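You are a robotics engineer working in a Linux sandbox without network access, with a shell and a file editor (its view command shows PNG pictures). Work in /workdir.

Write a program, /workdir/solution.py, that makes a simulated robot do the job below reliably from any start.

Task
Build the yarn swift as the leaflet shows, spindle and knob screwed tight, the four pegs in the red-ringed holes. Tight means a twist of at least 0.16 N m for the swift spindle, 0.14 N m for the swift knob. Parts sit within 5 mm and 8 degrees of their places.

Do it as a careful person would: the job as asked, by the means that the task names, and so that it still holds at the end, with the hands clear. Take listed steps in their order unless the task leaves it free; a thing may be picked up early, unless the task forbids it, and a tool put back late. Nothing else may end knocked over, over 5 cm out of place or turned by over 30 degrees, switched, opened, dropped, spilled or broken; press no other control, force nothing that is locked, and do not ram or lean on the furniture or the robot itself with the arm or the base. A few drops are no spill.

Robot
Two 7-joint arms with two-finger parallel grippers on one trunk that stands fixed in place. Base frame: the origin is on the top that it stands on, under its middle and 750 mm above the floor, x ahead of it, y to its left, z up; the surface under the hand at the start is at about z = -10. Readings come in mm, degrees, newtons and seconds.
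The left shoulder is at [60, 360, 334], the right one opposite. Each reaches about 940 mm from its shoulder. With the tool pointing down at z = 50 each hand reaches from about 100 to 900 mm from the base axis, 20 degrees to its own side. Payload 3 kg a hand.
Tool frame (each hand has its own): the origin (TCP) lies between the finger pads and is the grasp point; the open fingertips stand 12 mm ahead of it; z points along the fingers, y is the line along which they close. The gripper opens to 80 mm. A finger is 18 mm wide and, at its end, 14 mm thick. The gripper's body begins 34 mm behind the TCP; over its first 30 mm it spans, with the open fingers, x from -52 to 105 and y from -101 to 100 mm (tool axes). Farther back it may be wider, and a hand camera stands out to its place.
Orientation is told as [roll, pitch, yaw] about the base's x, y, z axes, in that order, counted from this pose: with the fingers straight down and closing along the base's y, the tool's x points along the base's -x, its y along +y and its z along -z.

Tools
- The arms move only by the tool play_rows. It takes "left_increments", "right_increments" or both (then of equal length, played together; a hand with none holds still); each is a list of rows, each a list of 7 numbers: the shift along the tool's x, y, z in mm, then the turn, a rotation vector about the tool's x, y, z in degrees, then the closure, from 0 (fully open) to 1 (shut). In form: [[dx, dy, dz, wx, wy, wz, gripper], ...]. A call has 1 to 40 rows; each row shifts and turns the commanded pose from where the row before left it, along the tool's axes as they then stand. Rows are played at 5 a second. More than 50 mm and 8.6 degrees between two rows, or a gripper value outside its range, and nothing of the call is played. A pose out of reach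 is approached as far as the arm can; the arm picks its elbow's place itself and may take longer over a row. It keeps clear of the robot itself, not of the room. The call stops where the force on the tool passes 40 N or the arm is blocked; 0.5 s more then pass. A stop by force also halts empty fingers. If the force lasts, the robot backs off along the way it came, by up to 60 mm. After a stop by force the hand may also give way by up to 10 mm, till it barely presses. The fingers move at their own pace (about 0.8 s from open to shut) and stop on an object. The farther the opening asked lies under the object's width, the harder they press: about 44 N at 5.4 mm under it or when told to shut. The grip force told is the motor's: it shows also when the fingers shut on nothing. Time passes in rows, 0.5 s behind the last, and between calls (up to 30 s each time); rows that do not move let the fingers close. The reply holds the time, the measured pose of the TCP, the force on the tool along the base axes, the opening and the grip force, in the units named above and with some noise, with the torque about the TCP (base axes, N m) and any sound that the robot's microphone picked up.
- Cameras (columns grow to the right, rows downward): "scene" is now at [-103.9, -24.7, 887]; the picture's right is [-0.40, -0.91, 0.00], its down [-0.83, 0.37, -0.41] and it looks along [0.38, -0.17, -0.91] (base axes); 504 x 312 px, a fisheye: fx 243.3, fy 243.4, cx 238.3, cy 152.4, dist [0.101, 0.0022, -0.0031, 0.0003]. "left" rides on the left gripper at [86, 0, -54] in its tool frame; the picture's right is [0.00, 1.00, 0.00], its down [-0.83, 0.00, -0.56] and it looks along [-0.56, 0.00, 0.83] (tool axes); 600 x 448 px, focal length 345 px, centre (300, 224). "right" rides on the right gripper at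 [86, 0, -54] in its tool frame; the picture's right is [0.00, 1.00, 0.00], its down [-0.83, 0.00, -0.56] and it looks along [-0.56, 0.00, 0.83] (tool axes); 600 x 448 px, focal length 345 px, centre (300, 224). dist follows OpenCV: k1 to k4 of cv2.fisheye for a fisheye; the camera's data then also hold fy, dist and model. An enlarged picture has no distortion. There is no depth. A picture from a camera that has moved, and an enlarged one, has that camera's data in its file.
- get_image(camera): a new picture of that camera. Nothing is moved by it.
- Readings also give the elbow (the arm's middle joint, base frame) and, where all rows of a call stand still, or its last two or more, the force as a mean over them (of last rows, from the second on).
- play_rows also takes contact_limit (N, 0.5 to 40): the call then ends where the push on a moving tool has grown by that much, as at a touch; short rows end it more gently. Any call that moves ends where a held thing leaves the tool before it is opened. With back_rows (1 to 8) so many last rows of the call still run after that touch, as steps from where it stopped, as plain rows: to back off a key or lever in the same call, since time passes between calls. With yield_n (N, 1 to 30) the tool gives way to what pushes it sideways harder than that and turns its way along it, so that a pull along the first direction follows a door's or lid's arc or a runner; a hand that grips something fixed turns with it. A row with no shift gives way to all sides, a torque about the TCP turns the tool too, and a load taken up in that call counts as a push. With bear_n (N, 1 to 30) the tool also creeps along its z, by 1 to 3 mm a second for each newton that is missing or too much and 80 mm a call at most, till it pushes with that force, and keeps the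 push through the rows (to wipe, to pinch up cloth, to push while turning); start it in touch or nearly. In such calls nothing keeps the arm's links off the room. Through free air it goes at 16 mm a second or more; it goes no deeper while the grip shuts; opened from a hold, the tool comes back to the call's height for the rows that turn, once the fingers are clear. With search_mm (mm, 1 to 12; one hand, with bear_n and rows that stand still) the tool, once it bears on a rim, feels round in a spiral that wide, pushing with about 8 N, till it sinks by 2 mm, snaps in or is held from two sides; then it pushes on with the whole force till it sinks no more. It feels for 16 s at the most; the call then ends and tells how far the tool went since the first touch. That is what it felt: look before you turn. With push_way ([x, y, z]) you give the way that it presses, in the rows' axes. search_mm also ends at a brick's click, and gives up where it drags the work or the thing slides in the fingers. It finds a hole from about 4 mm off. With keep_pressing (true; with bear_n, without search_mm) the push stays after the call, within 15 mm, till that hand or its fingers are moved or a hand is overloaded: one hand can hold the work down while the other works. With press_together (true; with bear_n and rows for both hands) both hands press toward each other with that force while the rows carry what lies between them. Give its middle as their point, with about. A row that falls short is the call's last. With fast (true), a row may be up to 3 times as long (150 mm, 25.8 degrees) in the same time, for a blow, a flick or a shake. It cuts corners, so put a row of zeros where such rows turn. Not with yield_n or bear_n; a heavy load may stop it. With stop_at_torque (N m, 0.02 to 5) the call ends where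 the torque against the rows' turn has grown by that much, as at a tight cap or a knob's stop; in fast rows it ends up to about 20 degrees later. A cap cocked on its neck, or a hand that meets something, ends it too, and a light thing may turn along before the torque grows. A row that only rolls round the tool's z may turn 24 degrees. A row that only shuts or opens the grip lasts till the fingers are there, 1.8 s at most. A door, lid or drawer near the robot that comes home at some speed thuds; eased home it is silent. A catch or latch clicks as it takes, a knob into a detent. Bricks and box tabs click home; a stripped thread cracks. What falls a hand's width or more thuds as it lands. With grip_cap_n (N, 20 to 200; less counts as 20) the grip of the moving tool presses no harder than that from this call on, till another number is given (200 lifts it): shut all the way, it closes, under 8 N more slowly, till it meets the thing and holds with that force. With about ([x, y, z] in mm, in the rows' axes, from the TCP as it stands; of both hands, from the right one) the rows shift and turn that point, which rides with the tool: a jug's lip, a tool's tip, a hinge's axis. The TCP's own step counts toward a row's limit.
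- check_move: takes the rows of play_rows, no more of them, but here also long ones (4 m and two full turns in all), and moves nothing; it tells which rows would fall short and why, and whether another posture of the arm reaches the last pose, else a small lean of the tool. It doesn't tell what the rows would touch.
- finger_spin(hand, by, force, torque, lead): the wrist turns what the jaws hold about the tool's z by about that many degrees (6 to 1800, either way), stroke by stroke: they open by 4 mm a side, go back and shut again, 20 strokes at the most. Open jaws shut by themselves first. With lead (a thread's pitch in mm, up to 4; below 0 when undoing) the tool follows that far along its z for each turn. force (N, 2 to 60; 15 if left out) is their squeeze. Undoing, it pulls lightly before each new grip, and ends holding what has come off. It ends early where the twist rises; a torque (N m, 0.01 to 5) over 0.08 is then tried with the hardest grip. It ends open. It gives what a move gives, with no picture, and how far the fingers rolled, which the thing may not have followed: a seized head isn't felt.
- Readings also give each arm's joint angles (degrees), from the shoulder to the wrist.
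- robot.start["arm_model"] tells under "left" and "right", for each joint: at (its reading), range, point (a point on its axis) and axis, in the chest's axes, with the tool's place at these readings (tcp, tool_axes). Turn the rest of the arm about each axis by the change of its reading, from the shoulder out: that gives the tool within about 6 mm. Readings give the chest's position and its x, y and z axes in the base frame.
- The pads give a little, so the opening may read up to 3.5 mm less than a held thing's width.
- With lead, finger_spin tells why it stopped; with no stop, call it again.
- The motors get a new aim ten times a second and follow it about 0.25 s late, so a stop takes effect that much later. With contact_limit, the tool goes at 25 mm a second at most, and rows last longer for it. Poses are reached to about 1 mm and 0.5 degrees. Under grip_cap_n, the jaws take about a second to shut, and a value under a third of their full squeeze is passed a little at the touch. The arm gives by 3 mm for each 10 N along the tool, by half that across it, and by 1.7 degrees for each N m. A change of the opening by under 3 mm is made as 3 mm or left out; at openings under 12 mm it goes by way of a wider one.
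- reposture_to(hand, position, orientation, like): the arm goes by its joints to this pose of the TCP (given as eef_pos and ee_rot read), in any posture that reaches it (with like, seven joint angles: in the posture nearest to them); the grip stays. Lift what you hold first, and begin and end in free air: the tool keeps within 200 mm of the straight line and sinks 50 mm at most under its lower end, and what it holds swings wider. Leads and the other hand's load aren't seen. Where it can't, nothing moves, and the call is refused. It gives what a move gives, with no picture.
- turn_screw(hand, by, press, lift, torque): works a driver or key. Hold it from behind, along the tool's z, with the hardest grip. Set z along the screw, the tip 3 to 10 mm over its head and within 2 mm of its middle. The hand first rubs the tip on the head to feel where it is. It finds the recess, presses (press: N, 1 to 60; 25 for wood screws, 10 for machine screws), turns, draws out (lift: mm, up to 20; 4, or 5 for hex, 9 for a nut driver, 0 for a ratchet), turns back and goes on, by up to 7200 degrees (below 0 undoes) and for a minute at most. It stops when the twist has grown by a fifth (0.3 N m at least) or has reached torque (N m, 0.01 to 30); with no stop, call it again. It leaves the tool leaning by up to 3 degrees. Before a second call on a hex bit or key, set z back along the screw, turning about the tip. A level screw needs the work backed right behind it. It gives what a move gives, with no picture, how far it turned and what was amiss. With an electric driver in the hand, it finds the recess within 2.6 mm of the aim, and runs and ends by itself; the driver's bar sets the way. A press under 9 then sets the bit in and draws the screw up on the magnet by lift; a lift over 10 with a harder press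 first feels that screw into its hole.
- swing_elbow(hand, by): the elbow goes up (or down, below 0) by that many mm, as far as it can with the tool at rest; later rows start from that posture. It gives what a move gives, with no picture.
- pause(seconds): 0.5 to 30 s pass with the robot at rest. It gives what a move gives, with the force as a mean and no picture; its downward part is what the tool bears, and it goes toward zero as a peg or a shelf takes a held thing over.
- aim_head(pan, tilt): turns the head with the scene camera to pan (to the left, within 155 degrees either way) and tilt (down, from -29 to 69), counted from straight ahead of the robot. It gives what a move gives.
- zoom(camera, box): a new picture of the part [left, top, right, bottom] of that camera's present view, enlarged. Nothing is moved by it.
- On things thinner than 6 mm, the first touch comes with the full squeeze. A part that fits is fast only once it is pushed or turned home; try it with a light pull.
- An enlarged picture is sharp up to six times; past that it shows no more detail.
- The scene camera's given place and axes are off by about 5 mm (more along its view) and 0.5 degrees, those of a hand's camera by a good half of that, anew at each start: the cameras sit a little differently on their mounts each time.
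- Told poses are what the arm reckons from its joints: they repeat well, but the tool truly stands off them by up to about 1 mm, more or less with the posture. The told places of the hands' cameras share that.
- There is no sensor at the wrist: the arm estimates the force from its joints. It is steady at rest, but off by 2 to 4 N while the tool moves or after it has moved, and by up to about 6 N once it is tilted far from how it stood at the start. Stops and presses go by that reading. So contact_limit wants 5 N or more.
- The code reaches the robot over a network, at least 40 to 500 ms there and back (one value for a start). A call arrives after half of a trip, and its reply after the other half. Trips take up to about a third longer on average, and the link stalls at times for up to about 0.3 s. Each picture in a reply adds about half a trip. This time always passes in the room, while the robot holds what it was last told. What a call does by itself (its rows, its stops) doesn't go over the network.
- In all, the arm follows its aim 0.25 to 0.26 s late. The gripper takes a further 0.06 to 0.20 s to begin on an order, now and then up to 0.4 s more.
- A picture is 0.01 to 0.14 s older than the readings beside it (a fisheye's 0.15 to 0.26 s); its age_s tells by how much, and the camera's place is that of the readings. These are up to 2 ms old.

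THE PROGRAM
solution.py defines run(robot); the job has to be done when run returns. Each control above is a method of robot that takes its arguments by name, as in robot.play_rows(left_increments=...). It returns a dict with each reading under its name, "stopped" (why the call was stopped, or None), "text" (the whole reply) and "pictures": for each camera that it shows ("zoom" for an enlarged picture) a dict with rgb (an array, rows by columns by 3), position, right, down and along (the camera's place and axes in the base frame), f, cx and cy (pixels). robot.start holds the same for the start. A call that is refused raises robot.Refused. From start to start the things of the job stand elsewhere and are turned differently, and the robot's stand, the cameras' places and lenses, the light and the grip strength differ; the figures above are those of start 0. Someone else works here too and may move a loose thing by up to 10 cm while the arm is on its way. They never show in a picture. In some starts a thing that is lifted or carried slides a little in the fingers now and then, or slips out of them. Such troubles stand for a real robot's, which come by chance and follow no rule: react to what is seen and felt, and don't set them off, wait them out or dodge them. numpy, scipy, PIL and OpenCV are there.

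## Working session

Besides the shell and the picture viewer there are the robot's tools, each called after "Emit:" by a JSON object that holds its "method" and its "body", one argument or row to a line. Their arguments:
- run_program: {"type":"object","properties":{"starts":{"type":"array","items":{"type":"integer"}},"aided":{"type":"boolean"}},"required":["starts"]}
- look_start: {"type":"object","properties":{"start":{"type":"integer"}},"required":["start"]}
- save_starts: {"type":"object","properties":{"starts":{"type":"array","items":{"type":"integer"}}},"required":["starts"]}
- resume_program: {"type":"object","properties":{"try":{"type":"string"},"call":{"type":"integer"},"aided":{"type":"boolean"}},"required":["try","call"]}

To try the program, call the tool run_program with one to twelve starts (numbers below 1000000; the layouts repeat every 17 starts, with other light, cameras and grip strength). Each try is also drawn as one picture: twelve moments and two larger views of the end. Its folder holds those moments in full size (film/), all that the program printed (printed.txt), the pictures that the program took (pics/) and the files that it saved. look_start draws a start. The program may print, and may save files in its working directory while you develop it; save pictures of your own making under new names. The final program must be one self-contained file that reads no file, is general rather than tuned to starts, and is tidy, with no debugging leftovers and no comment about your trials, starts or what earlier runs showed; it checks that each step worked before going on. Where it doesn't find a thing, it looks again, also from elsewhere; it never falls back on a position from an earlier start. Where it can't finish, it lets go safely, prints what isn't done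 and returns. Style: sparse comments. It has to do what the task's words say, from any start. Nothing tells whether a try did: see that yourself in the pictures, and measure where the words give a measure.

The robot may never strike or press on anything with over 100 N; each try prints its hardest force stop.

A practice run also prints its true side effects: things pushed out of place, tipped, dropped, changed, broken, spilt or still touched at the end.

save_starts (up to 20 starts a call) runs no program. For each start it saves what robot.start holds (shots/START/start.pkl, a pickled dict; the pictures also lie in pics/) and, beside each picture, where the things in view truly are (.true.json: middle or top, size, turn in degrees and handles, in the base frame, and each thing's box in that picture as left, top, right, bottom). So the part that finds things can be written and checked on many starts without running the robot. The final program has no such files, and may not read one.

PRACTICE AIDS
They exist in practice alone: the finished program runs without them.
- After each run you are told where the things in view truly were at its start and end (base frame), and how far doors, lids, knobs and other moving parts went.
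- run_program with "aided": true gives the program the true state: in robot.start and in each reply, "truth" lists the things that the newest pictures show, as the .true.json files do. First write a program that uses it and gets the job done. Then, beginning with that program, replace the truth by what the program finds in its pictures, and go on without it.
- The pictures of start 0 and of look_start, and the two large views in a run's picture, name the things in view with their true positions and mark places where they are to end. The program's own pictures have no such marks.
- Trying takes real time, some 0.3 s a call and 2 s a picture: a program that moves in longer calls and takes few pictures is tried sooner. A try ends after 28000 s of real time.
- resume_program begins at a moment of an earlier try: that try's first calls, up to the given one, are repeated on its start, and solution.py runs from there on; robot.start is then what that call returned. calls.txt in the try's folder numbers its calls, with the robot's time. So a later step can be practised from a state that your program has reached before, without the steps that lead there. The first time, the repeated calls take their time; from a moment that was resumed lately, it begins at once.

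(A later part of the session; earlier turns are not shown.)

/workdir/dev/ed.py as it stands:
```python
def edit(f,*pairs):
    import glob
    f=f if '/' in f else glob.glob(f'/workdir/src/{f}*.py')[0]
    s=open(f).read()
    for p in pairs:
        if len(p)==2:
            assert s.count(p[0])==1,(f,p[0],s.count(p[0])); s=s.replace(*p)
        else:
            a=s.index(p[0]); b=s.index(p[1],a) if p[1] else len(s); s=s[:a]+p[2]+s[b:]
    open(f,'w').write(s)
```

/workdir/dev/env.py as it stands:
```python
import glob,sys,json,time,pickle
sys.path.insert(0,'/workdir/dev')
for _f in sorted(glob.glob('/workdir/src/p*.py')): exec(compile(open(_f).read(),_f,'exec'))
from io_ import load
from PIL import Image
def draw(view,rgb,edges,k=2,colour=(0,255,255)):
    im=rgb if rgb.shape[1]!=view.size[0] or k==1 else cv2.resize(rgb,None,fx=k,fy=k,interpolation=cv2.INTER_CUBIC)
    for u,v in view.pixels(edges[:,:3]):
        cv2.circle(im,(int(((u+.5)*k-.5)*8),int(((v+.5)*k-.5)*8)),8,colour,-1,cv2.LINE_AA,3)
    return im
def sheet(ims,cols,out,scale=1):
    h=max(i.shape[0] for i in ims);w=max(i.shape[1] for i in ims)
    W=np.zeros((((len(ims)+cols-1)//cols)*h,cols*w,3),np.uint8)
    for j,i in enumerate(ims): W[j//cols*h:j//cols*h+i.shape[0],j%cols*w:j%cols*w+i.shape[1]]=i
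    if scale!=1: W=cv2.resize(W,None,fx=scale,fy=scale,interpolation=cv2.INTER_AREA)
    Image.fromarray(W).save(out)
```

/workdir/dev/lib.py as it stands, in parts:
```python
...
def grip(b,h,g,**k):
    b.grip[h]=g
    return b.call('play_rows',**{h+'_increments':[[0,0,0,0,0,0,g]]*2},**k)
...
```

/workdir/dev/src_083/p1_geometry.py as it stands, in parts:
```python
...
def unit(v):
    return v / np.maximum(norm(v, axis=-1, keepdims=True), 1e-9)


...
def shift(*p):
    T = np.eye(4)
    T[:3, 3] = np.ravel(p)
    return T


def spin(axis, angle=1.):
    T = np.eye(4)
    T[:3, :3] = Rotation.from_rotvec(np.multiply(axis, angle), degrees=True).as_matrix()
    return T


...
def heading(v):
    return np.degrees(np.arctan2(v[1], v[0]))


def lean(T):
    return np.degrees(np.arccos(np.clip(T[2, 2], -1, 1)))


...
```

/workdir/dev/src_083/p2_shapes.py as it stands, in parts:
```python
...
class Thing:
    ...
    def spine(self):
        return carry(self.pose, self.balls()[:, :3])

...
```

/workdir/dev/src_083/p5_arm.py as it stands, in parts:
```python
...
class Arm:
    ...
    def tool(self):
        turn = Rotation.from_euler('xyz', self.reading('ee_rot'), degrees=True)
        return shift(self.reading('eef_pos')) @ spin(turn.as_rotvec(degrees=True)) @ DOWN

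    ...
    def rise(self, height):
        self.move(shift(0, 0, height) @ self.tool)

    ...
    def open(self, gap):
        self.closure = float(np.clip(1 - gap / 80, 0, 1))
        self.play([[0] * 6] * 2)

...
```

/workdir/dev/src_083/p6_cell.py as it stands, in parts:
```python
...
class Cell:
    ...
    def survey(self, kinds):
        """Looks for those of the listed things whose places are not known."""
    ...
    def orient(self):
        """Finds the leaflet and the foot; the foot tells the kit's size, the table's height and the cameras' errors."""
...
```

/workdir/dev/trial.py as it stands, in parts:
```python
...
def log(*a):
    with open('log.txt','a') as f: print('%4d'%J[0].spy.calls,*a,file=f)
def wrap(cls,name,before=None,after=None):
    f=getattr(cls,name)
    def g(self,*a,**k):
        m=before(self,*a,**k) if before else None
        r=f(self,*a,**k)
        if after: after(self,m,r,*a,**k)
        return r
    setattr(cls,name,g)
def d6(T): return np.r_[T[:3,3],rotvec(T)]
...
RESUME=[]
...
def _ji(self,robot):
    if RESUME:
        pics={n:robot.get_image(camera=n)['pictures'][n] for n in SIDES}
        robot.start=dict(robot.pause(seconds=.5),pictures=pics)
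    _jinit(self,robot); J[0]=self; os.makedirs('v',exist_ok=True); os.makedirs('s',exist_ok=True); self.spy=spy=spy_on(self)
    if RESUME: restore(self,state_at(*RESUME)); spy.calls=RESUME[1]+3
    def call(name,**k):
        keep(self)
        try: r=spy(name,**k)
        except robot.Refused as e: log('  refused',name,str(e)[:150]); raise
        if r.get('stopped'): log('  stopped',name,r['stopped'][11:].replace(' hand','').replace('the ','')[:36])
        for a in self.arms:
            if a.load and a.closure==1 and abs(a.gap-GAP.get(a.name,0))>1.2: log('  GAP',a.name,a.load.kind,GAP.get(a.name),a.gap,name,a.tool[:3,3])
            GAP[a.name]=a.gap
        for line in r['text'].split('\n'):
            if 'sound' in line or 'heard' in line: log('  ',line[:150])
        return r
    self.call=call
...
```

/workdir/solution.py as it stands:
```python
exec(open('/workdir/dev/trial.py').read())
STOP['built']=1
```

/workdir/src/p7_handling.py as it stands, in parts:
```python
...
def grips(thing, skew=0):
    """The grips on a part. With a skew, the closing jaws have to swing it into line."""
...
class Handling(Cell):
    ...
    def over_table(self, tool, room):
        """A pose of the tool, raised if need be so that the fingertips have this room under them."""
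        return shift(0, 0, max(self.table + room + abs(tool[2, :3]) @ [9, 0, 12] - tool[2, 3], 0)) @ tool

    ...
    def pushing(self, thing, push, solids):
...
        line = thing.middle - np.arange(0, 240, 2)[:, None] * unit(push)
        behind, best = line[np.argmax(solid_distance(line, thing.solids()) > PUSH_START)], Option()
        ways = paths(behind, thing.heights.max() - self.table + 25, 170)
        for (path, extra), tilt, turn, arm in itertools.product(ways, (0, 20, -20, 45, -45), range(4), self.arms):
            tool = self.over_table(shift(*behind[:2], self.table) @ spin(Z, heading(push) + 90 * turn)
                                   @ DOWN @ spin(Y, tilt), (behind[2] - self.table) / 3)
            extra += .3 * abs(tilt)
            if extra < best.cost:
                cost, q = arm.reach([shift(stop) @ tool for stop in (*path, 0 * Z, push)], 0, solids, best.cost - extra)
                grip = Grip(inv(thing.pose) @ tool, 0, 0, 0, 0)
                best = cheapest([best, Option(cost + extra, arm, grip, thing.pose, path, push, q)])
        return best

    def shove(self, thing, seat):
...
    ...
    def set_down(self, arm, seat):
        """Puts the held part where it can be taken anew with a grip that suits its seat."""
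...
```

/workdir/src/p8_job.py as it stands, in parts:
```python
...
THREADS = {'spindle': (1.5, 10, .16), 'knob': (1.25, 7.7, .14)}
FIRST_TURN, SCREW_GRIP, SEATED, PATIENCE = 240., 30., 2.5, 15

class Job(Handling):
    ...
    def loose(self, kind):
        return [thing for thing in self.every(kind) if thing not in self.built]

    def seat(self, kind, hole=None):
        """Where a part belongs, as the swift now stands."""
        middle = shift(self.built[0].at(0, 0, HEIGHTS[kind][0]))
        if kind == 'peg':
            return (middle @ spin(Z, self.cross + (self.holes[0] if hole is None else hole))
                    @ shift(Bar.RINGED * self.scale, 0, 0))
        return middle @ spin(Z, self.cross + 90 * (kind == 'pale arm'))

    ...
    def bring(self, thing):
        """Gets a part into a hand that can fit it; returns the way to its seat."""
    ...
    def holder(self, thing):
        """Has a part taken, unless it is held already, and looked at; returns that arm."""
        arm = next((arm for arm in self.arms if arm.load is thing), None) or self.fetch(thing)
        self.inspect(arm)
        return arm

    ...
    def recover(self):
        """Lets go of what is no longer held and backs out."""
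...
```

Emit:
{"method": "resume_program", "body": {
  "try": "085_start296",
  "call": 128,
  "aided": true
}}

```text
start 296: the program crashed; ended at 173 s after 0 calls; force stops 0; side effects: none; picture: runs/086_start296/film.png
truly, at the start (base frame, mm): limestone swift foot middle [171.0, 53.0, 30.0], turned 6.0 degrees; brass washer middle [440.0, 65.0, 21.0], turned -124.0 degrees; dark swift arm middle [420.0, 254.0, 5.0], turned -4.0 degrees; pale swift arm middle [405.0, 406.0, 5.0], turned 22.0 degrees; skein peg middle [214.0, -151.0, 60.0], turned -96.0 degrees; skein peg middle [208.0, -204.0, 60.0], turned -96.0 degrees; skein peg middle [202.0, -256.0, 60.0], turned -96.0 degrees; skein peg middle [196.0, -308.0, 60.0], turned -96.0 degrees; swift spindle middle [440.0, -122.0, 12.0], turned -88.0 degrees; swift knob middle [442.0, -262.0, 12.0], turned -101.0 degrees; leaflet middle [626.0, -53.0, 120.0], turned -81.0 degrees; washer block middle [440.0, 65.0, 10.0], turned -124.0 degrees; peg block middle [205.0, -230.0, 4.0], turned -96.0 degrees
truly, at the end (base frame, mm): limestone swift foot middle [171.0, 53.0, 30.0], turned 6.0 degrees; brass washer middle [440.0, 65.0, 21.0], turned -124.0 degrees; dark swift arm middle [420.0, 254.0, 5.0], turned -4.0 degrees; pale swift arm middle [405.0, 406.0, 5.0], turned 22.0 degrees; skein peg middle [214.0, -151.0, 60.0], turned -96.0 degrees; skein peg middle [208.0, -204.0, 60.0], turned -96.0 degrees; skein peg middle [202.0, -256.0, 60.0], turned -96.0 degrees; skein peg middle [196.0, -308.0, 60.0], turned -96.0 degrees; swift spindle middle [517.0, -193.0, 12.0], turned -52.0 degrees; swift knob middle [442.0, -262.0, 12.0], turned -101.0 degrees
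Traceback (most recent call last):
  File "<string>", line 79, in run
  File "/workdir/src/p8_job.py", line 420, in run
    job = Job(robot)
  File "<string>", line 62, in _ji
  File "/workdir/src/p8_job.py", line 16, in __init__
    super().__init__(robot)
    ~~~~~~~~~~~~~~~~^^^^^^^
  File "/workdir/src/p6_cell.py", line 17, in __init__
    self.arms = [Arm(self, name) for name in SIDES]
                 ~~~^^^^^^^^^^^^
  File "/workdir/src/p5_arm.py", line 30, in __init__
    picture = cell.robot.start['pictures'][name]
              ~~~~~~~~~~~~~~~~~~~~~~~~~~~~^^^^^^
KeyError: 'left'

During handling of the above exception, another exception occurred:

Traceback (most recent call last):
  File "<string>", line 81, in run
  File "<string>", line 8, in log
AttributeError: 'NoneType' object has no attribute 'spy'
```

```bash
cd /workdir; python - <<'E'
exec(open('/workdir/dev/ed.py').read())
edit('/workdir/dev/trial.py',("""    if RESUME:
        pics=""","""    if RESUME or 'left' not in robot.start.get('pictures',{}):
        pics="""))
open('/workdir/dev/trial.py','a').write("""wrap(Job,'shove',lambda s,t,seat:log('shove',t.kind,t.middle),lambda s,m,r,t,seat:log('shoved',t.middle))
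wrap(Job,'descend',lambda s,t,o:o.grip.opening or log(' push',o.arm.name,o.aside,'cost %.0f'%o.cost,d6(o.pose@o.grip.pose@DOWN)))
""")
E
```

```text
(no output)
```

Emit:
{"method": "resume_program", "body": {
  "try": "085_start296",
  "call": 128,
  "aided": true
}}

```text
start 296: the program ran to its end; ended at 525 s after 262 calls; force stops 0; side effects: none; picture: runs/087_start296/film.png
truly, at the start (base frame, mm): limestone swift foot middle [171.0, 53.0, 30.0], turned 6.0 degrees; brass washer middle [440.0, 65.0, 21.0], turned -124.0 degrees; dark swift arm middle [420.0, 254.0, 5.0], turned -4.0 degrees; pale swift arm middle [405.0, 406.0, 5.0], turned 22.0 degrees; skein peg middle [214.0, -151.0, 60.0], turned -96.0 degrees; skein peg middle [208.0, -204.0, 60.0], turned -96.0 degrees; skein peg middle [202.0, -256.0, 60.0], turned -96.0 degrees; skein peg middle [196.0, -308.0, 60.0], turned -96.0 degrees; swift spindle middle [440.0, -122.0, 12.0], turned -88.0 degrees; swift knob middle [442.0, -262.0, 12.0], turned -101.0 degrees; leaflet middle [626.0, -53.0, 120.0], turned -81.0 degrees; washer block middle [440.0, 65.0, 10.0], turned -124.0 degrees; peg block middle [205.0, -230.0, 4.0], turned -96.0 degrees
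truly, at the end (base frame, mm): limestone swift foot middle [171.0, 53.0, 30.0], turned 6.0 degrees; brass washer middle [440.0, 65.0, 21.0], turned -124.0 degrees; dark swift arm middle [420.0, 254.0, 5.0], turned -4.0 degrees; pale swift arm middle [405.0, 406.0, 5.0], turned 22.0 degrees; skein peg middle [214.0, -151.0, 60.0], turned -96.0 degrees; skein peg middle [208.0, -204.0, 60.0], turned -96.0 degrees; skein peg middle [202.0, -256.0, 60.0], turned -96.0 degrees; skein peg middle [196.0, -308.0, 60.0], turned -96.0 degrees; swift spindle middle [171.0, 53.0, 118.0], turned 83.0 degrees; swift knob middle [442.0, -262.0, 12.0], turned -101.0 degrees; washer block middle [440.0, 65.0, 10.0], turned -124.0 degrees; peg block middle [205.0, -230.0, 4.0], turned -96.0 degrees
The spindle is tight: it withstands 0.24 N m.
```

```bash
cd /workdir; grep -v -E "close|  cal" runs/087*/log.txt | cut -c1-170 | tail -50
```

```text
  52 orient -6.7 1.052 [171.5  53.2  -6.7] [array([ 1.8,  0.7, -3.2, -3.1, -0.6,  1.4]), array([ 1.4,  1. , -0.2,  0.2,  0. , -0.7])]
  68  track l spindle True 0.57>0.78 [ 517.3 -193.    12.2] [-2.1  2.5  0. ]
  72  track l washer on block True 0.61>0.81 [440.1  65.6   8. ] [-2.1  0.6 -0. ]
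  75  track l dark arm True 0.70>0.81 [420.3 254.7   5. ] [-1.9  0.1  0. ]
  78  track l pale arm True 0.63>0.84 [405.3 406.1   4.9] [-2.5 -0.9 -0.1]
  82  track l knob True 0.64>0.74 [ 442.3 -262.2   12.2] [-1.7  1.8 -0.1]
  85  track l peg in block True 0.65>0.73 [ 196.4 -308.3   68.1] [0.7 1.  0.1]
  89  track l peg in block True 0.74>0.70 [ 213.8 -151.3   67.8] [-0.1 -0.1 -0.1]
  93  track l peg in block True 0.78>0.74 [ 207.8 -203.4   67.9] [-0.1  0.3 -0.1]
  97  track l peg in block True 0.76>0.69 [ 202.3 -256.    68. ] [ 0.3 -0.2  0. ]
  97 take spindle left cost 155 tilt 15 grip 8 skew 0 [  0.   0. 170.] [ 52.  39.   1.  84. -18.  59. -79.]
 101  track l spindle True 0.78>0.72 [ 516.9 -193.1   12.3] [-0.3 -0.1  0.1]
 103  track l spindle True 0.72>0.73 [ 516.9 -193.5   12.1] [ 0.  -0.4 -0.2]
 110  gap 37.1 of 37.9 30.6 [-1.2 -0.2 -1.7]
 113  inspect spindle 0.83 [-0.4  0.1  0.4  0.  -0.  -0.1]
 113 hand_over left
 121  inspect2 spindle 0.68 [ 0.5 -0.4  0.  -0.  -0.1  0.1]
 125  inspect2 spindle 0.67 [ 0.2  0.3 -0.1 -0.  -0.   0. ]
 129  gap 12.6 of 12.6 30.8 [ 0.4  0.7 -0.1]
 135  inspect spindle 0.73 [ 0.2 -0.1 -0.3  0.3  0.2 -0. ]
 135 insert spindle right cost 5 [  0.   0. 100.] [  74.  -15.    1.  146.    0.   48. -135.]
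 138  inspect2 spindle 0.75 [ 0.6  0.1  0.4 -0.   0.1  0. ]
 139  watch spindle 0.76 [0.1 0.1] 0.0 dz -0.1
 141  inspect2 spindle 0.77 [-0.4  0.  -0.2 -0.1  0.   0. ]
 142  watch spindle 0.77 [-0.1 -0.1] 0.0 dz -0.1
 148   stopped play_rows row 8 (right): force on tool changed
 149   stopped play_rows row 3 (right): force on tool changed
 149  short 3.2
 154  measure spindle 0.73 10.1 true ('11.1', 0)
 163  measure spindle 0.73 8.9 true ('9.1', 0)
 172  measure spindle 0.75 7.4 true ('8.1', 0)
 181  measure spindle 0.76 6.0 true ('7.1', 0)
 190  measure spindle 0.76 5.0 true ('6.1', 0)
 199  measure spindle 0.75 3.8 true ('4.1', 0)
 208  measure spindle 0.74 2.5 true ('3.1', 0)
 217  measure spindle 0.73 1.3 true ('2.1', 0)
 226  measure spindle 0.71 -0.2 true ('1.1', 0)
 240   stopped play_rows row 1 (right): torque grew by amount
 246   stopped play_rows row 1 (right): torque grew by amount
 252   stopped play_rows row 1 (right): torque grew by amount
 256  twist 0.24 4
 256 ADDED spindle t=522
```

```bash
cd /workdir; cat > solution.py <<'E'
exec(open('/workdir/dev/trial.py').read())
def _run(robot):
    job=Job(robot)
    for arm in job.arms: arm.rise(max(340-arm.tool[2,3],0))
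    job.orient(); job.recover(); job.survey(ORDER)
    pushing=job.pushing
    for kind,angle,length in (('spindle',0,140),('spindle',180,140),('spindle',90,50),('spindle',270,50),('knob',None,90),('pale arm',90,50),('pale arm',180,50)):
        thing=job.loose(kind)[0]; span=(thing.spine[-1]-thing.spine[0])[:2]
        job.pushing=lambda t,p,s: pushing(t,p,s) if abs(norm(p)-length)<1 and (angle is None or abs((heading(p)-heading(span)-angle+180)%360-180)<1) else Option()
        log('TEST',kind,angle,length,'heading %.0f'%heading(span))
        try: job.shove(thing,job.seat(kind))
        except Setback: pass
        job.recover(); job.survey(ORDER); t=job.loose(kind)[0]
        log('RESULT',t.middle,'heading %.0f'%heading(t.spine[-1]-t.spine[0]))
    job.pushing=pushing
    approach=job.approach
    for index in (13,17,18,21,23):
        thing=job.loose('spindle')[0]; G=grips(thing)[index]
        job.approach=lambda arm,grip,t,poses,*a: approach(arm,grip,t,poses,*a) if len(a)>2 or np.allclose(grip.pose,G.pose) else Option()
        log('TEST grip',index)
        try:
            arm=job.holder(thing); job.approach=approach
            if index!=23: job.set_down(arm,job.seat('spindle'))
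            else: job.bring(thing)
        except Setback: pass
        job.approach=approach; job.recover(); job.survey(ORDER)
E
```

```text
(no output)
```

Emit:
{"method": "run_program", "body": {
  "starts": [284],
  "aided": true
}}

```text
start 284: the program crashed; ended at 162 s after 113 calls; force stops 0; side effects: none; picture: runs/088_start284/film.png
truly, at the start (base frame, mm): limestone swift foot middle [311.0, 92.0, 28.0], turned -90.0 degrees; brass washer middle [360.0, -97.0, 18.0], turned -81.0 degrees; dark swift arm middle [322.0, 238.0, 3.0], turned -6.0 degrees; pale swift arm middle [544.0, 365.0, 3.0], turned 4.0 degrees; skein peg middle [239.0, -98.0, 56.0], turned -122.0 degrees; skein peg middle [211.0, -141.0, 56.0], turned -122.0 degrees; skein peg middle [184.0, -184.0, 56.0], turned -122.0 degrees; skein peg middle [156.0, -228.0, 56.0], turned -122.0 degrees; swift spindle middle [464.0, -186.0, 10.0], turned 93.0 degrees; swift knob middle [539.0, 61.0, 10.0], turned -107.0 degrees; leaflet middle [740.0, -190.0, 118.0], turned -91.0 degrees; washer block middle [360.0, -97.0, 8.0], turned -81.0 degrees
truly, at the end (base frame, mm): limestone swift foot middle [311.0, 92.0, 28.0], turned -90.0 degrees; brass washer middle [360.0, -97.0, 18.0], turned -81.0 degrees; dark swift arm middle [322.0, 238.0, 3.0], turned -6.0 degrees; pale swift arm middle [544.0, 365.0, 3.0], turned 4.0 degrees; skein peg middle [239.0, -98.0, 56.0], turned -122.0 degrees; skein peg middle [211.0, -141.0, 56.0], turned -122.0 degrees; skein peg middle [184.0, -184.0, 56.0], turned -122.0 degrees; skein peg middle [156.0, -228.0, 56.0], turned -122.0 degrees; swift spindle middle [464.0, -186.0, 10.0], turned 93.0 degrees; swift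 knob middle [539.0, 61.0, 10.0], turned -107.0 degrees; peg block middle [197.0, -163.0, 3.0], turned -122.0 degrees; washer block middle [360.0, -97.0, 8.0], turned -81.0 degrees
Traceback (most recent call last):
  File "<string>", line 79, in run
  File "solution.py", line 11, in _run
    try: job.shove(thing,job.seat(kind))
         ~~~~~~~~~^^^^^^^^^^^^^^^^^^^^^^
  File "<string>", line 13, in g
  File "/workdir/src/p7_handling.py", line 207, in shove
    tool = self.descend(thing, best)
  File "<string>", line 13, in g
  File "/workdir/src/p7_handling.py", line 144, in descend
    arm.open(grip.opening)
    ~~~~~~~~^^^^^^^^^^^^^^
  File "/workdir/src/p5_arm.py", line 263, in open
    self.play([[0] * 6] * 2)
    ~~~~~~~~~^^^^^^^^^^^^^^^
  File "/workdir/src/p5_arm.py", line 200, in play
    reply = self.cell.call('play_rows', **{f'{self.name}_increments': rows[first:first + 40]}, **options)
  File "<string>", line 65, in call
  File "<string>", line 55, in keep
AttributeError: Can't get local object '_run.<locals>.<lambda>'
```

```bash
cd /workdir; grep -v -E "close|  cal" runs/088*/log.txt | cut -c1-150 | sed -n '11,200p'; cp /tmp/keep.py /tmp/keep2.py; wc -l /tmp/g[01].txt
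```

```text
 113 TEST spindle 0 140 heading -87
 113 shove spindle [ 464.2 -186.1   10.4]
 113  push right [   6.4 -139.9    0. ] cost 173 [ 460.3  -98.2   10.2   -0.    -0.  -177.4]
 113 Traceback (most recent call last):
  File "<string>", line 79, in run
  File "solution.py", line 11, in _run
    try: job.shove(thing,job.seat(kind))
         ~~~~~~~~~^^^^^^^^^^^^^^^^^^^^^^
  File "<string>", line 13, in g
  File "/workdir/src/p7_handling.py", line 207, in shove
    tool = self.descend(thing, best)
  File "<string>", line 13, in g
  File "/workdir/src/p7_handling.py", line 144, in descend
    arm.open(grip.opening)
    ~~~~~~~~^^^^^^^^^^^^^^
  File "/workdir/src/p5_arm.py", line 263, in open
    self.play([[0] * 6] * 2)
    ~~~~~~~~~^^^^^^^^^^^^^^^
  File "/workdir/src/p5_arm.py", line 200, in play
    reply = self.cell.call('play_rows', **{f'{self.name}_increments': rows[first:first + 40]}, **options)
  File "<string>", line 65, in call
  File "<string>", line 55, in keep
AttributeError: Can't get local object '_run.<locals>.<lambda>'

 120 /tmp/g0.txt
  81 /tmp/g1.txt
 201 total
```

```bash
cd /workdir; sed -i "s/job.pushing=lambda t,p,s: pushing(t,p,s)/Job.pushing=lambda j,t,p,s: pushing(t,p,s)/; s/    job.pushing=pushing/    del Job.pushing/; s/job.approach=lambda arm/Job.approach=lambda j,arm/; s/job.approach=approach/Job.approach=Handling.approach/" solution.py; cp solution.py dev/shovetest.py; grep -n "Job\." solution.py | cut -c1-90
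```

```text
9:        Job.pushing=lambda j,t,p,s: pushing(t,p,s) if abs(norm(p)-length)<1 and (angle i
15:    del Job.pushing
19:        Job.approach=lambda j,arm,grip,t,poses,*a: approach(arm,grip,t,poses,*a) if len
22:            arm=job.holder(thing); Job.approach=Handling.approach
26:        Job.approach=Handling.approach; job.recover(); job.survey(ORDER)
```

Emit:
{"method": "run_program", "body": {
  "starts": [284],
  "aided": true
}}

```text
start 284: the program ran to its end; ended at 869 s after 474 calls; force stops 0; side effects: swift spindle is still touched; picture: runs/089_start284/film.png
truly, at the start (base frame, mm): limestone swift foot middle [311.0, 92.0, 28.0], turned -90.0 degrees; brass washer middle [360.0, -97.0, 18.0], turned -81.0 degrees; dark swift arm middle [322.0, 238.0, 3.0], turned -6.0 degrees; pale swift arm middle [544.0, 365.0, 3.0], turned 4.0 degrees; skein peg middle [239.0, -98.0, 56.0], turned -122.0 degrees; skein peg middle [211.0, -141.0, 56.0], turned -122.0 degrees; skein peg middle [184.0, -184.0, 56.0], turned -122.0 degrees; skein peg middle [156.0, -228.0, 56.0], turned -122.0 degrees; swift spindle middle [464.0, -186.0, 10.0], turned 93.0 degrees; swift knob middle [539.0, 61.0, 10.0], turned -107.0 degrees; leaflet middle [740.0, -190.0, 118.0], turned -91.0 degrees; washer block middle [360.0, -97.0, 8.0], turned -81.0 degrees
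truly, at the end (base frame, mm): limestone swift foot middle [311.0, 92.0, 28.0], turned -90.0 degrees; brass washer middle [360.0, -97.0, 18.0], turned -81.0 degrees; dark swift arm middle [322.0, 238.0, 3.0], turned -6.0 degrees; pale swift arm middle [546.0, 331.0, 3.0], turned 4.0 degrees; skein peg middle [239.0, -98.0, 56.0], turned -122.0 degrees; skein peg middle [211.0, -141.0, 56.0], turned -122.0 degrees; skein peg middle [184.0, -184.0, 56.0], turned -122.0 degrees; skein peg middle [156.0, -228.0, 56.0], turned -122.0 degrees; swift spindle middle [330.0, 33.0, 466.0], turned -90.0 degrees; swift knob middle [478.0, 50.0, 10.0], turned -107.0 degrees
```

```bash
cd /workdir; cp dev/solution_083.py solution.py; grep -v -E "close|  cal" runs/089*/log.txt | cut -c1-150 | sed -n '11,200p'; wc -l /tmp/g[01].txt
```

```text
 114 TEST spindle 0 140 heading -87
 114 shove spindle [ 464.3 -186.3   10.2]
 114  push right [   6.5 -139.9    0. ] cost 173 [ 460.1  -96.4   10.     0.    -0.  -177.3]
 123  track r spindle True 0.75>0.75 [ 465.2 -186.6   10.3] [ 0.9 -0.3  0. ]
 125  track r spindle True 0.75>0.75 [ 464.9 -186.7   10.4] [-0.2 -0.1  0.2]
 132   stopped play_rows row 28 (right): force on tool change
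 132 shoved [ 468.5 -264.1   10.2]
 155  track r spindle True 0.47>0.72 [ 470.  -267.9   10.2] [ 2.3  1.6 -0.2]
 155 RESULT [ 470.  -267.9   10.2] heading -91
 155 TEST spindle 180 140 heading -91
 155 shove spindle [ 470.  -267.9   10.2]
 155  push right [  1.4 140.    0. ] cost 173 [ 469.1 -357.9   10.    -0.     0.    89.4]
 159  track r spindle True 0.72>0.76 [ 469.5 -268.1   10.2] [-0.5 -0.2  0.1]
 162  track r spindle False 0.76>0.76 [ 469.5 -268.1   10.2] [0. 0. 0.]
 162 SETBACK the spindle is not seen where it was
 183  track r spindle True 0.45>0.71 [ 469.8 -267.6   10.2] [ 2.2  1.9 -0.2]
 183 RESULT [ 469.8 -267.6   10.2] heading -91
 183 TEST spindle 90 50 heading -91
 183 shove spindle [ 469.8 -267.6   10.2]
 183  push right [50.  -0.5  0. ] cost 83 [ 425.8 -267.1   10.     0.    -0.    89.4]
 187  track r spindle True 0.71>0.68 [ 469.8 -268.2   10.3] [-0.  -0.7  0.1]
 189  track r spindle True 0.68>0.69 [ 469.9 -268.4   10.2] [ 0.  -0.1 -0.1]
 196 shoved [ 518.9 -269.2   10.5]
 220  track r spindle True 0.48>0.78 [ 533.6 -266.2   10.3] [ 3.3  1.3 -0.1]
 220 RESULT [ 533.6 -266.2   10.3] heading -87
 220 TEST spindle 270 50 heading -87
 220 shove spindle [ 533.6 -266.2   10.3]
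 220  push right [-49.9  -2.5   0. ] cost 83 [ 577.6 -264.1   10.     0.     0.     2.8]
 224  track r spindle True 0.78>0.79 [ 533.5 -266.    10.3] [-0.1  0.3  0.1]
 226  track r spindle True 0.79>0.72 [ 533.5 -266.2   10.5] [ 0.  -0.2  0.2]
 233 shoved [ 484.6 -268.6   10.1]
 256  track r spindle True 0.56>0.73 [ 498.6 -266.7   10.5] [3.9 1.9 0.1]
 256 RESULT [ 498.6 -266.7   10.5] heading -88
 256 TEST knob None 90 heading 153
 256 shove knob [538.6  60.9  10.3]
 256  push left [ 48.7 -75.7   0. ] cost 92 [515.8  96.3  10.1   0.    0.  -57.2]
 265  track l knob True 0.73>0.67 [539.1  60.3  10. ] [ 0.5 -0.6 -0.3]
 269  track l knob True 0.67>0.67 [478.2  49.3   9.8] [-60.9 -11.   -0.2]
 269 SETBACK the knob has moved
 271 RESULT [478.2  49.3   9.8] heading -145
 271 TEST pale arm 90 50 heading -176
 271 shove pale arm [543.7 364.7   3.2]
 271  push left [  3.2 -49.9   0. ] cost 51 [541.1 404.6   7.7  -0.   -0.  -86.3]
 275  track l pale arm True 0.83>0.84 [543.8 364.4   3.2] [ 0.  -0.3 -0. ]
 277  track l pale arm True 0.84>0.72 [543.4 364.5   3.1] [-0.4  0.1 -0.1]
 284 shoved [546.8 315.7   3.5]
 294  track l pale arm True 0.79>0.84 [546.1 331.    3.4] [-0.3  0.2  0.1]
 294 RESULT [546.1 331.    3.4] heading -176
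 294 TEST pale arm 180 50 heading -176
 294 shove pale arm [546.1 331.    3.4]
 294  push right [49.9  3.5  0. ] cost 52 [326.7 315.6   7.7  -0.   -0.    4. ]
 304  track r pale arm False 0.84>0.84 [546.1 331.    3.4] [0. 0. 0.]
 304 SETBACK the pale arm is not seen where it was
 315  track l pale arm True 0.80>0.84 [546.1 331.    3.2] [-0.1 -0.2  0. ]
 315 RESULT [546.1 331.    3.2] heading 4
 315 TEST grip 13
 315 take spindle left cost 182 tilt 0 grip 13 skew 0 [  0.   0. 170.] [ 54.  54.   3.  57.  -2.  68. -31.]
 320  track l spindle True 0.73>0.77 [ 497.9 -267.1   10.3] [-0.7 -0.4 -0.2]
 322  track l spindle True 0.77>0.71 [ 497.8 -267.2   10.4] [-0.1 -0.   0.2]
 329  gap 35.9 of 36.9 31.3 [ 0.  -0.5 -1.3]
 332  inspect spindle 0.81 [-0.4 -0.2 -0.2 -0.   0.  -0.1]
 332 set_down left
 341  short 0.6
 344 TEST grip 17
 344 take spindle right cost 184 tilt 0 grip 17 skew 0 [  0.   0. 170.] [ 27.  14.   2. 124.  -1.  42. -16.]
 352  track r spindle True 0.81>0.66 [ 520.1 -109.2   10.5] [-5.1  5.5  0.2]
 354  track r spindle True 0.66>0.73 [ 519.9 -109.5   10.5] [-0.2 -0.2 -0. ]
 361  gap 11.7 of 12.3 31.9 [-0.6 -0.3  0.1]
 364  inspect spindle 0.71 [-0.6 -0.1  0.5 -0.  -0.4  0. ]
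 364 set_down right
 373  short 0.2
 376 TEST grip 18
 376 take spindle right cost 184 tilt 0 grip 18 skew 0 [  0.   0. 170.] [  15.    7.   -1.  135.    0.   38. -121.]
 380  track r spindle True 0.71>0.61 [ 518.2 -211.1   10.4] [-7.  -5.9 -0. ]
 382  track r spindle True 0.61>0.71 [ 517.9 -211.4   10.4] [-0.3 -0.3  0. ]
 388  gap 11.7 of 12.3 32.2 [-2.1  0.3  1.6]
 392  inspect spindle 0.62 [ 0.6  0.2 -0.7  0.  -0.4 -0.3]
 392 set_down right
 401  short 0.9
 404 TEST grip 21
 404 take spindle right cost 148 tilt 0 grip 21 skew 0 [  0.   0. 170.] [ 26.   1.  -1. 143.   0.  36.  70.]
 408  track r spindle True 0.62>0.55 [ 532.  -199.    10.4] [6.7 6.2 0. ]
 410  track r spindle True 0.55>0.69 [ 532.  -199.    10.5] [0.  0.  0.1]
 417  gap 31.6 of 32.8 32.2 [ 0.6 -1.5  1. ]
 420  inspect spindle 0.83 [ 0.4  0.1 -0.2  0.   1.3  0.2]
 420 set_down right
 429   stopped play_rows row 28 (right): force on tool change
 429  short 0.7
 432 TEST grip 23
 432 take spindle right cost 167 tilt 30 grip 23 skew 0 [  0.   0. 170.] [ 16.  12.  -0. 126.  30.  61.  42.]
 436  track r spindle True 0.83>0.77 [ 477.7 -111.5   10.3] [ 2.9  3.3 -0.1]
 438  track r spindle True 0.77>0.75 [ 477.5 -111.9   10.3] [-0.1 -0.4  0. ]
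 445  gap 32.8 of 32.8 31.9 [ 1.8 -3.   0.6]
 448  inspect spindle 0.75 [ 0.6  0.2 -0.1 -0.  -0.3  0.1]
 449  inspect spindle 0.74 [ 0.  -0.1  0.1  0.  -0.  -0. ]
 449 hand_over right
 457  inspect2 spindle 0.72 [-0.7 -0.7  0.3 -0.   0.3  0.1]
 461  inspect2 spindle 0.71 [-0.1 -0.2 -0.1 -0.1  0.   0.1]
 465  gap 12.1 of 12.3 31.8 [-2.  -0.2 -1.1]
 472  inspect spindle 0.69 [ 0.7 -0.2  0.3  0.  -0.1  0. ]
  243 /tmp/g0.txt
  224 /tmp/g1.txt
  467 total
```

```bash
cd /workdir; cmp solution.py dev/solution_083.py && echo "solution.py = 083"; pgrep -f falltest | wc -l; cat /tmp/summary.txt; echo; cat /tmp/g[01].txt | grep -E "FAIL|SHOVED|Error" | sort -k3,3n -k1,1 | cut -c1-150; cat /tmp/g[01].txt | grep FAIL | sort -k3,3n | python dev/falltest.py show
```

```text
solution.py = 083
0
0 far 0/34;0 near 0/34;1 far 0/34;1 near 1/34;2 far 0/34;2 near 1/34;3 far 0/34;3 near 0/34;4 far 12/34;4 near 5/34;5 far 3/34;5 near 5/34;8 far 1/34;8 near 1/34;
FAIL 2 1 0 washer [ 88. -54.] not_be_reached 6s
FAIL 14 2 2 dark arm [355.  81.] not_be_reached SHOVED not_be_reached 2s
ok   12 2 3 dark arm [310. 210.] not_be_reached SHOVED not_be_reached R0 2s
ok   13 2 3 dark arm [438. 251.] not_be_reached SHOVED not_be_reached R9 L11 down R0 8s
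ok   5 2 2 dark arm [425. 393.] not_be_reached SHOVED not_be_reached L10 R11 down L0 8s
ok   9 2 2 dark arm [499. 194.] not_be_reached SHOVED not_be_reached L0 3s
FAIL 1 4 1 knob [322. 215.] not_be_reached 22s
FAIL 10 4 1 knob [259.  91.] not_be_reached 10s
FAIL 11 4 0 knob [ 124. -109.] not_be_reached 7s
FAIL 11 4 1 knob [140.  38.] not_be_reached 7s
FAIL 11 4 3 knob [101. -41.] not_be_reached 12s
FAIL 14 4 0 knob [102. -47.] not_be_reached 29s
FAIL 15 4 1 knob [227. 342.] not_be_reached 34s
FAIL 15 4 3 knob [234. 244.] not_be_reached _the_right_arm 22s
FAIL 2 4 0 knob [  93. -241.] not_be_reached 28s
FAIL 3 4 1 knob [262.  67.] not_be_reached 26s
FAIL 4 4 1 knob [150.  -3.] not_be_reached 7s
FAIL 4 4 2 knob [168. -25.] not_be_reached 10s
FAIL 4 4 3 knob [137.  34.] not_be_reached 8s
FAIL 5 4 3 knob [276. 289.] not_be_reached 22s
FAIL 8 4 0 knob [  66. -208.] not_be_reached 22s
FAIL 8 4 1 knob [  68. -241.] not_be_reached 31s
FAIL 9 4 1 knob [349.  86.] not_be_reached 16s
ok   13 4 1 knob [330. -92.] not_be_reached SHOVED not_be_reached R10 L0 23s
ok   14 4 2 knob [112. -35.] not_be_reached SHOVED not_be_reached L10 R0 30s
FAIL 1 5 2 peg [ 78. -38.] not_be_reached 56s
FAIL 11 5 0 peg [224.  41.] not_be_reached 20s
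FAIL 11 5 2 peg [141.  19.] not_be_reached 12s
FAIL 14 5 1 peg [ 438. -189.] not_be_reached 82s
FAIL 2 5 1 peg [351. -76.] not_be_reached 61s
FAIL 2 5 2 peg [ 74. -58.] not_be_reached 58s
FAIL 3 5 0 peg [ 22. -90.] L26 down r_the_left_arm down r_the_left_arm down r_the_left_arm down r_the_left_arm down r_the_left_arm 88s
FAIL 6 5 1 peg [ 219. -393.] not_be_reached 29s
ok   13 5 0 peg [ 372. -248.] not_be_reached SHOVED not_be_reached L22 down L6 89s
FAIL 11 8 3 peg [233.  96.] not_be_reached 25s
FAIL 5 8 2 peg [ 54. -66.] not_be_reached 69s
```

View /tmp/s.png

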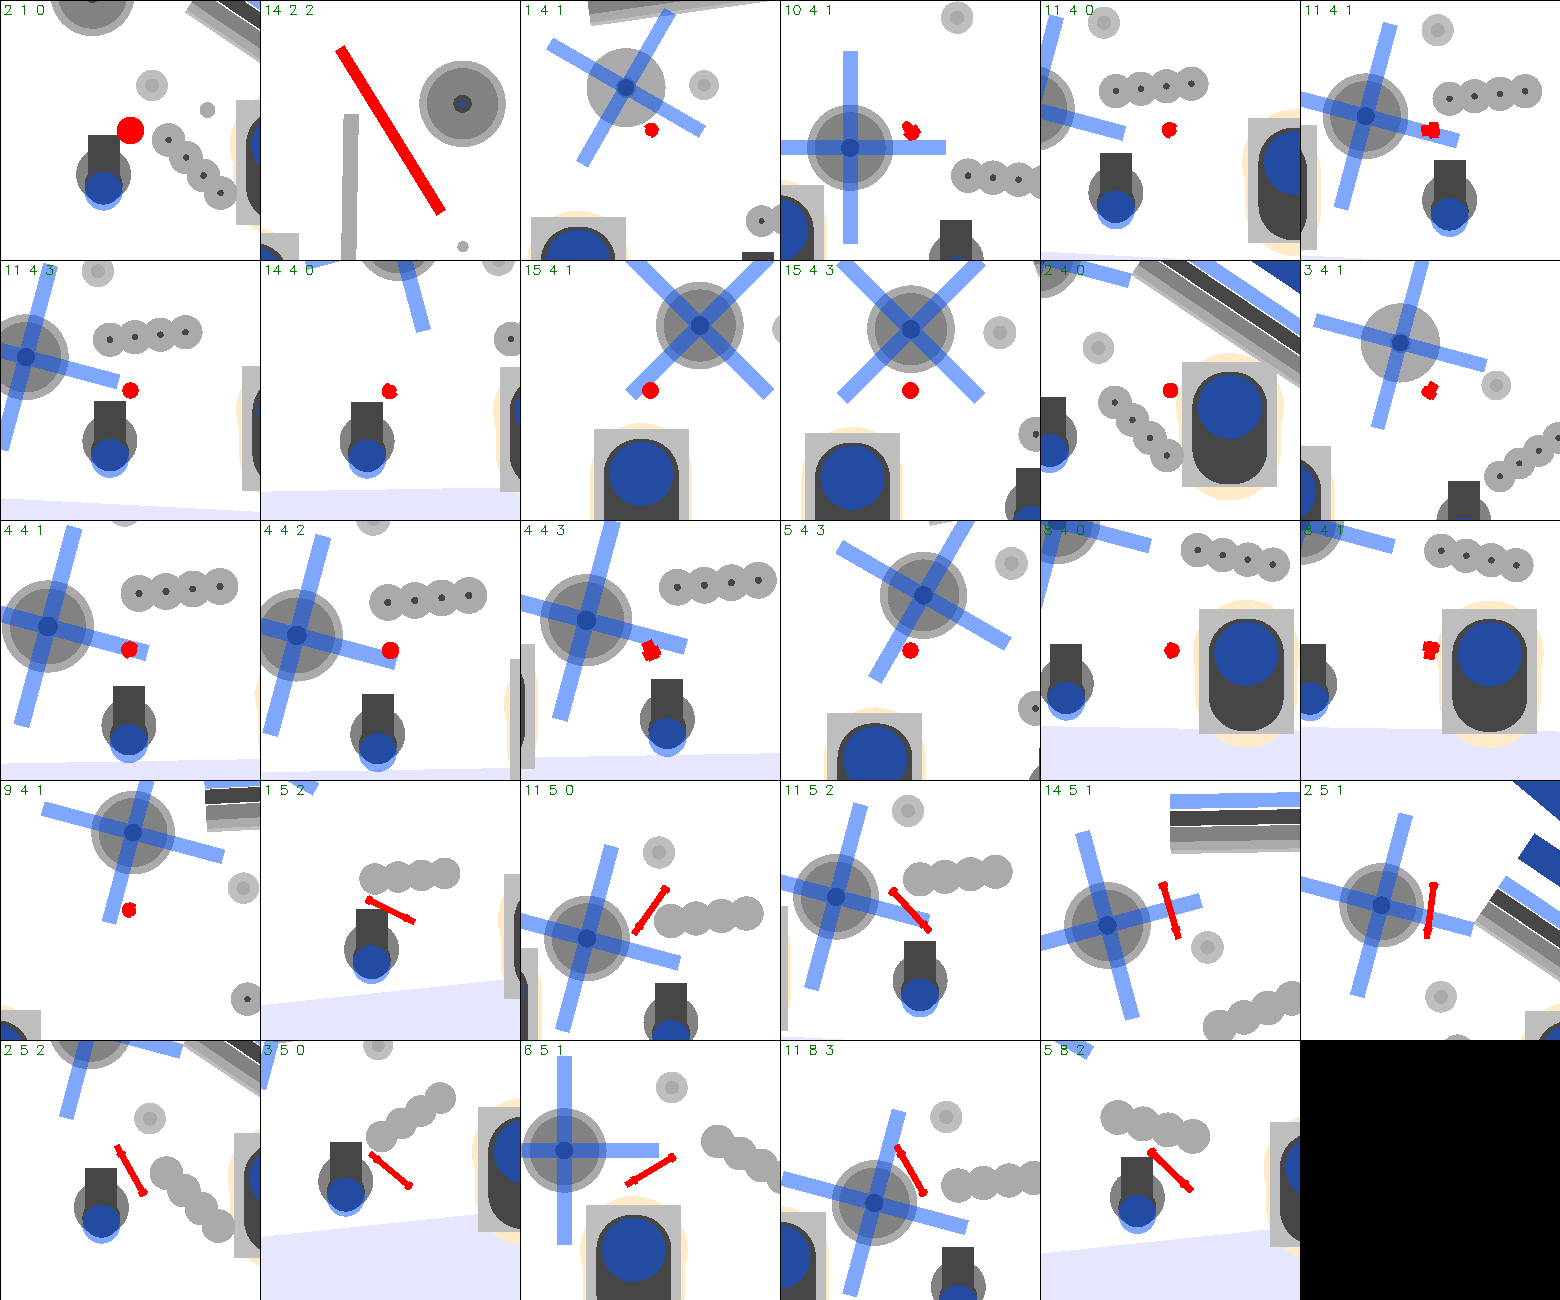

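```bash
cd /workdir; python - <<'E'
exec(open('/workdir/dev/ed.py').read())
edit('p7',("        for (path, extra), tilt, turn, arm in itertools.product(ways, (0, 20, -20, 45, -45)","            if extra < best.cost:\n                cost, q = arm.reach([shift(stop) @ tool for stop in (*path",
"""        for (path, extra), tilt, turn, arm in itertools.product(ways, (0, 20, -20, 45, -45), (0, 90, -90), self.arms):
            tool = self.over_table(shift(*behind[:2], self.table) @ spin(Z, heading(-push) + turn)
                                   @ DOWN @ spin(Y, tilt), max(behind[2] - self.table - 4, 1))
            extra += .3 * abs(tilt) + .2 * abs(turn)
"""))
edit('p8',("240., 30., 2.5, 15","240., 30., 2.5, 20"))
E
sed -n '/def pushing/,/def inspect/p' src/p7*
cat > solution.py <<'E'
exec(open('/workdir/dev/trial.py').read())
SIDE=[0]
_reach=Arm.reach
def reach(self,path,gap,*a,**k):
    if gap==0 and SIDE[0] and abs(dot(unit(path[-1][:3,3]-path[-2][:3,3]),path[-1][:3,1]))<.5: return np.inf,None
    return _reach(self,path,gap,*a,**k)
Arm.reach=reach
def _run(robot):
    job=Job(robot)
    for arm in job.arms: arm.rise(max(340-arm.tool[2,3],0))
    job.orient(); job.recover(); job.survey(ORDER)
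    pushing=job.pushing
    for _ in range(3):
        try:
            peg=job.loose('peg')[0]; arm=job.holder(peg); peg.socket=None
            rp=job.resting_places
            Job.resting_places=lambda j,t,s:((f,p) for f,p in rp(t,s) if abs(lean(p)-90)<1)
            job.set_down(arm,job.seat('peg')); break
        except Setback: job.recover(); job.survey(ORDER)
    for kind,angle,length,SIDE[0] in (('spindle',0,140,1),('spindle',180,140,1),('spindle',0,90,0),('knob',None,90,0),('knob',None,90,1),('peg',0,90,1),('peg',180,90,0),('peg',90,50,0),('dark arm',0,50,0)):
        pick=lambda:max(job.loose(kind),key=lambda t:lean(t.pose))
        thing=pick(); span=(thing.spine[-1]-thing.spine[0])[:2]
        Job.pushing=lambda j,t,p,s: pushing(t,p,s) if abs(norm(p)-length)<1 and (angle is None or abs((heading(p)-heading(span)-angle+180)%360-180)<1) else Option()
        log('TEST',kind,angle,length,SIDE,'heading %.0f'%heading(span))
        try: job.shove(thing,job.seat(kind))
        except Setback: pass
        job.recover(); job.survey(ORDER); t=pick()
        log('RESULT',t.middle,'heading %.0f lean %.0f'%(heading(t.spine[-1]-t.spine[0]),lean(t.pose)))
E
cp solution.py dev/shovetest2.py
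```

```text
    def pushing(self, thing, push, solids):
        """The best way to get the jaws down behind a part and to move them on by `push`."""
        line = thing.middle - np.arange(0, 240, 2)[:, None] * unit(push)
        behind, best = line[np.argmax(solid_distance(line, thing.solids()) > PUSH_START)], Option()
        ways = paths(behind, thing.heights.max() - self.table + 25, 170)
        for (path, extra), tilt, turn, arm in itertools.product(ways, (0, 20, -20, 45, -45), (0, 90, -90), self.arms):
            tool = self.over_table(shift(*behind[:2], self.table) @ spin(Z, heading(-push) + turn)
                                   @ DOWN @ spin(Y, tilt), max(behind[2] - self.table - 4, 1))
            extra += .3 * abs(tilt) + .2 * abs(turn)
            if extra < best.cost:
                cost, q = arm.reach([shift(stop) @ tool for stop in (*path, 0 * Z, push)], 0, solids, best.cost - extra)
                grip = Grip(inv(thing.pose) @ tool, 0, 0, 0, 0)
                best = cheapest([best, Option(cost + extra, arm, grip, thing.pose, path, push, q)])
        return best

    def shove(self, thing, seat):
        """Pushes a hemmed-in part over the table with shut jaws, to where it can be taken."""
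        solids, best, span = self.solids([thing]), Option(), (thing.spine[-1] - thing.spine[0])[:2]
        room = min(solid_distance(thing.spine, solids).min() - 2, .6 * thing.balls()[0, 3])
        for length, angle in itertools.product((50, 90, 140, 200, 280), range(0, 360, 90 if norm(span) > 40 else 30)):
            push = spin(Z, heading(span) + angle)[:3, 0] * length
            swept = thing.spine + np.linspace(0, push, 30)[:, None]
            if length < best.cost and solid_distance(swept, solids).min() > room and self.on_table(swept[-1], 80).all():
                option = self.pushing(thing, push, solids)
                if option.cost + length < best.cost:
                    thing.pose = shift(push - 12 * unit(push)) @ option.pose
                    onward = self.pickup(thing, seat).cost / 4
                    thing.pose = option.pose
                    best = cheapest([best, option._replace(cost=option.cost + length + onward)])
        if best.arm:
            tool = self.descend(thing, best)
            best.arm.trail.append(tool[:3, 3])
            best.arm.move(shift(best.aside) @ tool, 3, contact_limit=12)
            thing.pose = best.arm.tool @ inv(tool) @ thing.pose
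            self.forget(thing)

    def inspect(self, arm, viewer=None):
```

Emit:
{"method": "run_program", "body": {
  "starts": [284],
  "aided": true
}}

```text
start 284: the program crashed; ended at 192 s after 132 calls; force stops 0; side effects: swift peg3 is still touched; picture: runs/090_start284/film.png
truly, at the start (base frame, mm): limestone swift foot middle [311.0, 92.0, 28.0], turned -90.0 degrees; brass washer middle [360.0, -97.0, 18.0], turned -81.0 degrees; dark swift arm middle [322.0, 238.0, 3.0], turned -6.0 degrees; pale swift arm middle [544.0, 365.0, 3.0], turned 4.0 degrees; skein peg middle [239.0, -98.0, 56.0], turned -122.0 degrees; skein peg middle [211.0, -141.0, 56.0], turned -122.0 degrees; skein peg middle [184.0, -184.0, 56.0], turned -122.0 degrees; skein peg middle [156.0, -228.0, 56.0], turned -122.0 degrees; swift spindle middle [464.0, -186.0, 10.0], turned 93.0 degrees; swift knob middle [539.0, 61.0, 10.0], turned -107.0 degrees; leaflet middle [740.0, -190.0, 118.0], turned -91.0 degrees; washer block middle [360.0, -97.0, 8.0], turned -81.0 degrees
truly, at the end (base frame, mm): limestone swift foot middle [311.0, 92.0, 28.0], turned -90.0 degrees; brass washer middle [360.0, -97.0, 18.0], turned -81.0 degrees; dark swift arm middle [322.0, 238.0, 3.0], turned -6.0 degrees; pale swift arm middle [544.0, 365.0, 3.0], turned 4.0 degrees; skein peg middle [238.0, -98.0, 56.0], turned -122.0 degrees; skein peg middle [156.0, -228.0, 226.0], turned -123.0 degrees; swift spindle middle [464.0, -186.0, 10.0], turned 93.0 degrees; swift knob middle [539.0, 61.0, 10.0], turned -107.0 degrees; peg block middle [197.0, -163.0, 3.0], turned -122.0 degrees; washer block middle [360.0, -97.0, 8.0], turned -81.0 degrees
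Traceback (most recent call last):
  File "<string>", line 79, in run
  File "solution.py", line 18, in _run
    job.set_down(arm,job.seat('peg')); break
    ~~~~~~~~~~~~^^^^^^^^^^^^^^^^^^^^^
  File "<string>", line 13, in g
  File "/workdir/src/p7_handling.py", line 304, in set_down
    for form, pose in self.resting_places(thing, solids):
                      ~~~~~~~~~~~~~~~~~~~^^^^^^^^^^^^^^^
  File "solution.py", line 17, in <lambda>
    Job.resting_places=lambda j,t,s:((f,p) for f,p in rp(t,s) if abs(lean(p)-90)<1)
                                                      ~~^^^^^
  File "solution.py", line 17, in <lambda>
    Job.resting_places=lambda j,t,s:((f,p) for f,p in rp(t,s) if abs(lean(p)-90)<1)
                                                      ~~^^^^^
  File "solution.py", line 17, in <lambda>
    Job.resting_places=lambda j,t,s:((f,p) for f,p in rp(t,s) if abs(lean(p)-90)<1)
                                                      ~~^^^^^
RecursionError: maximum recursion depth exceeded
```

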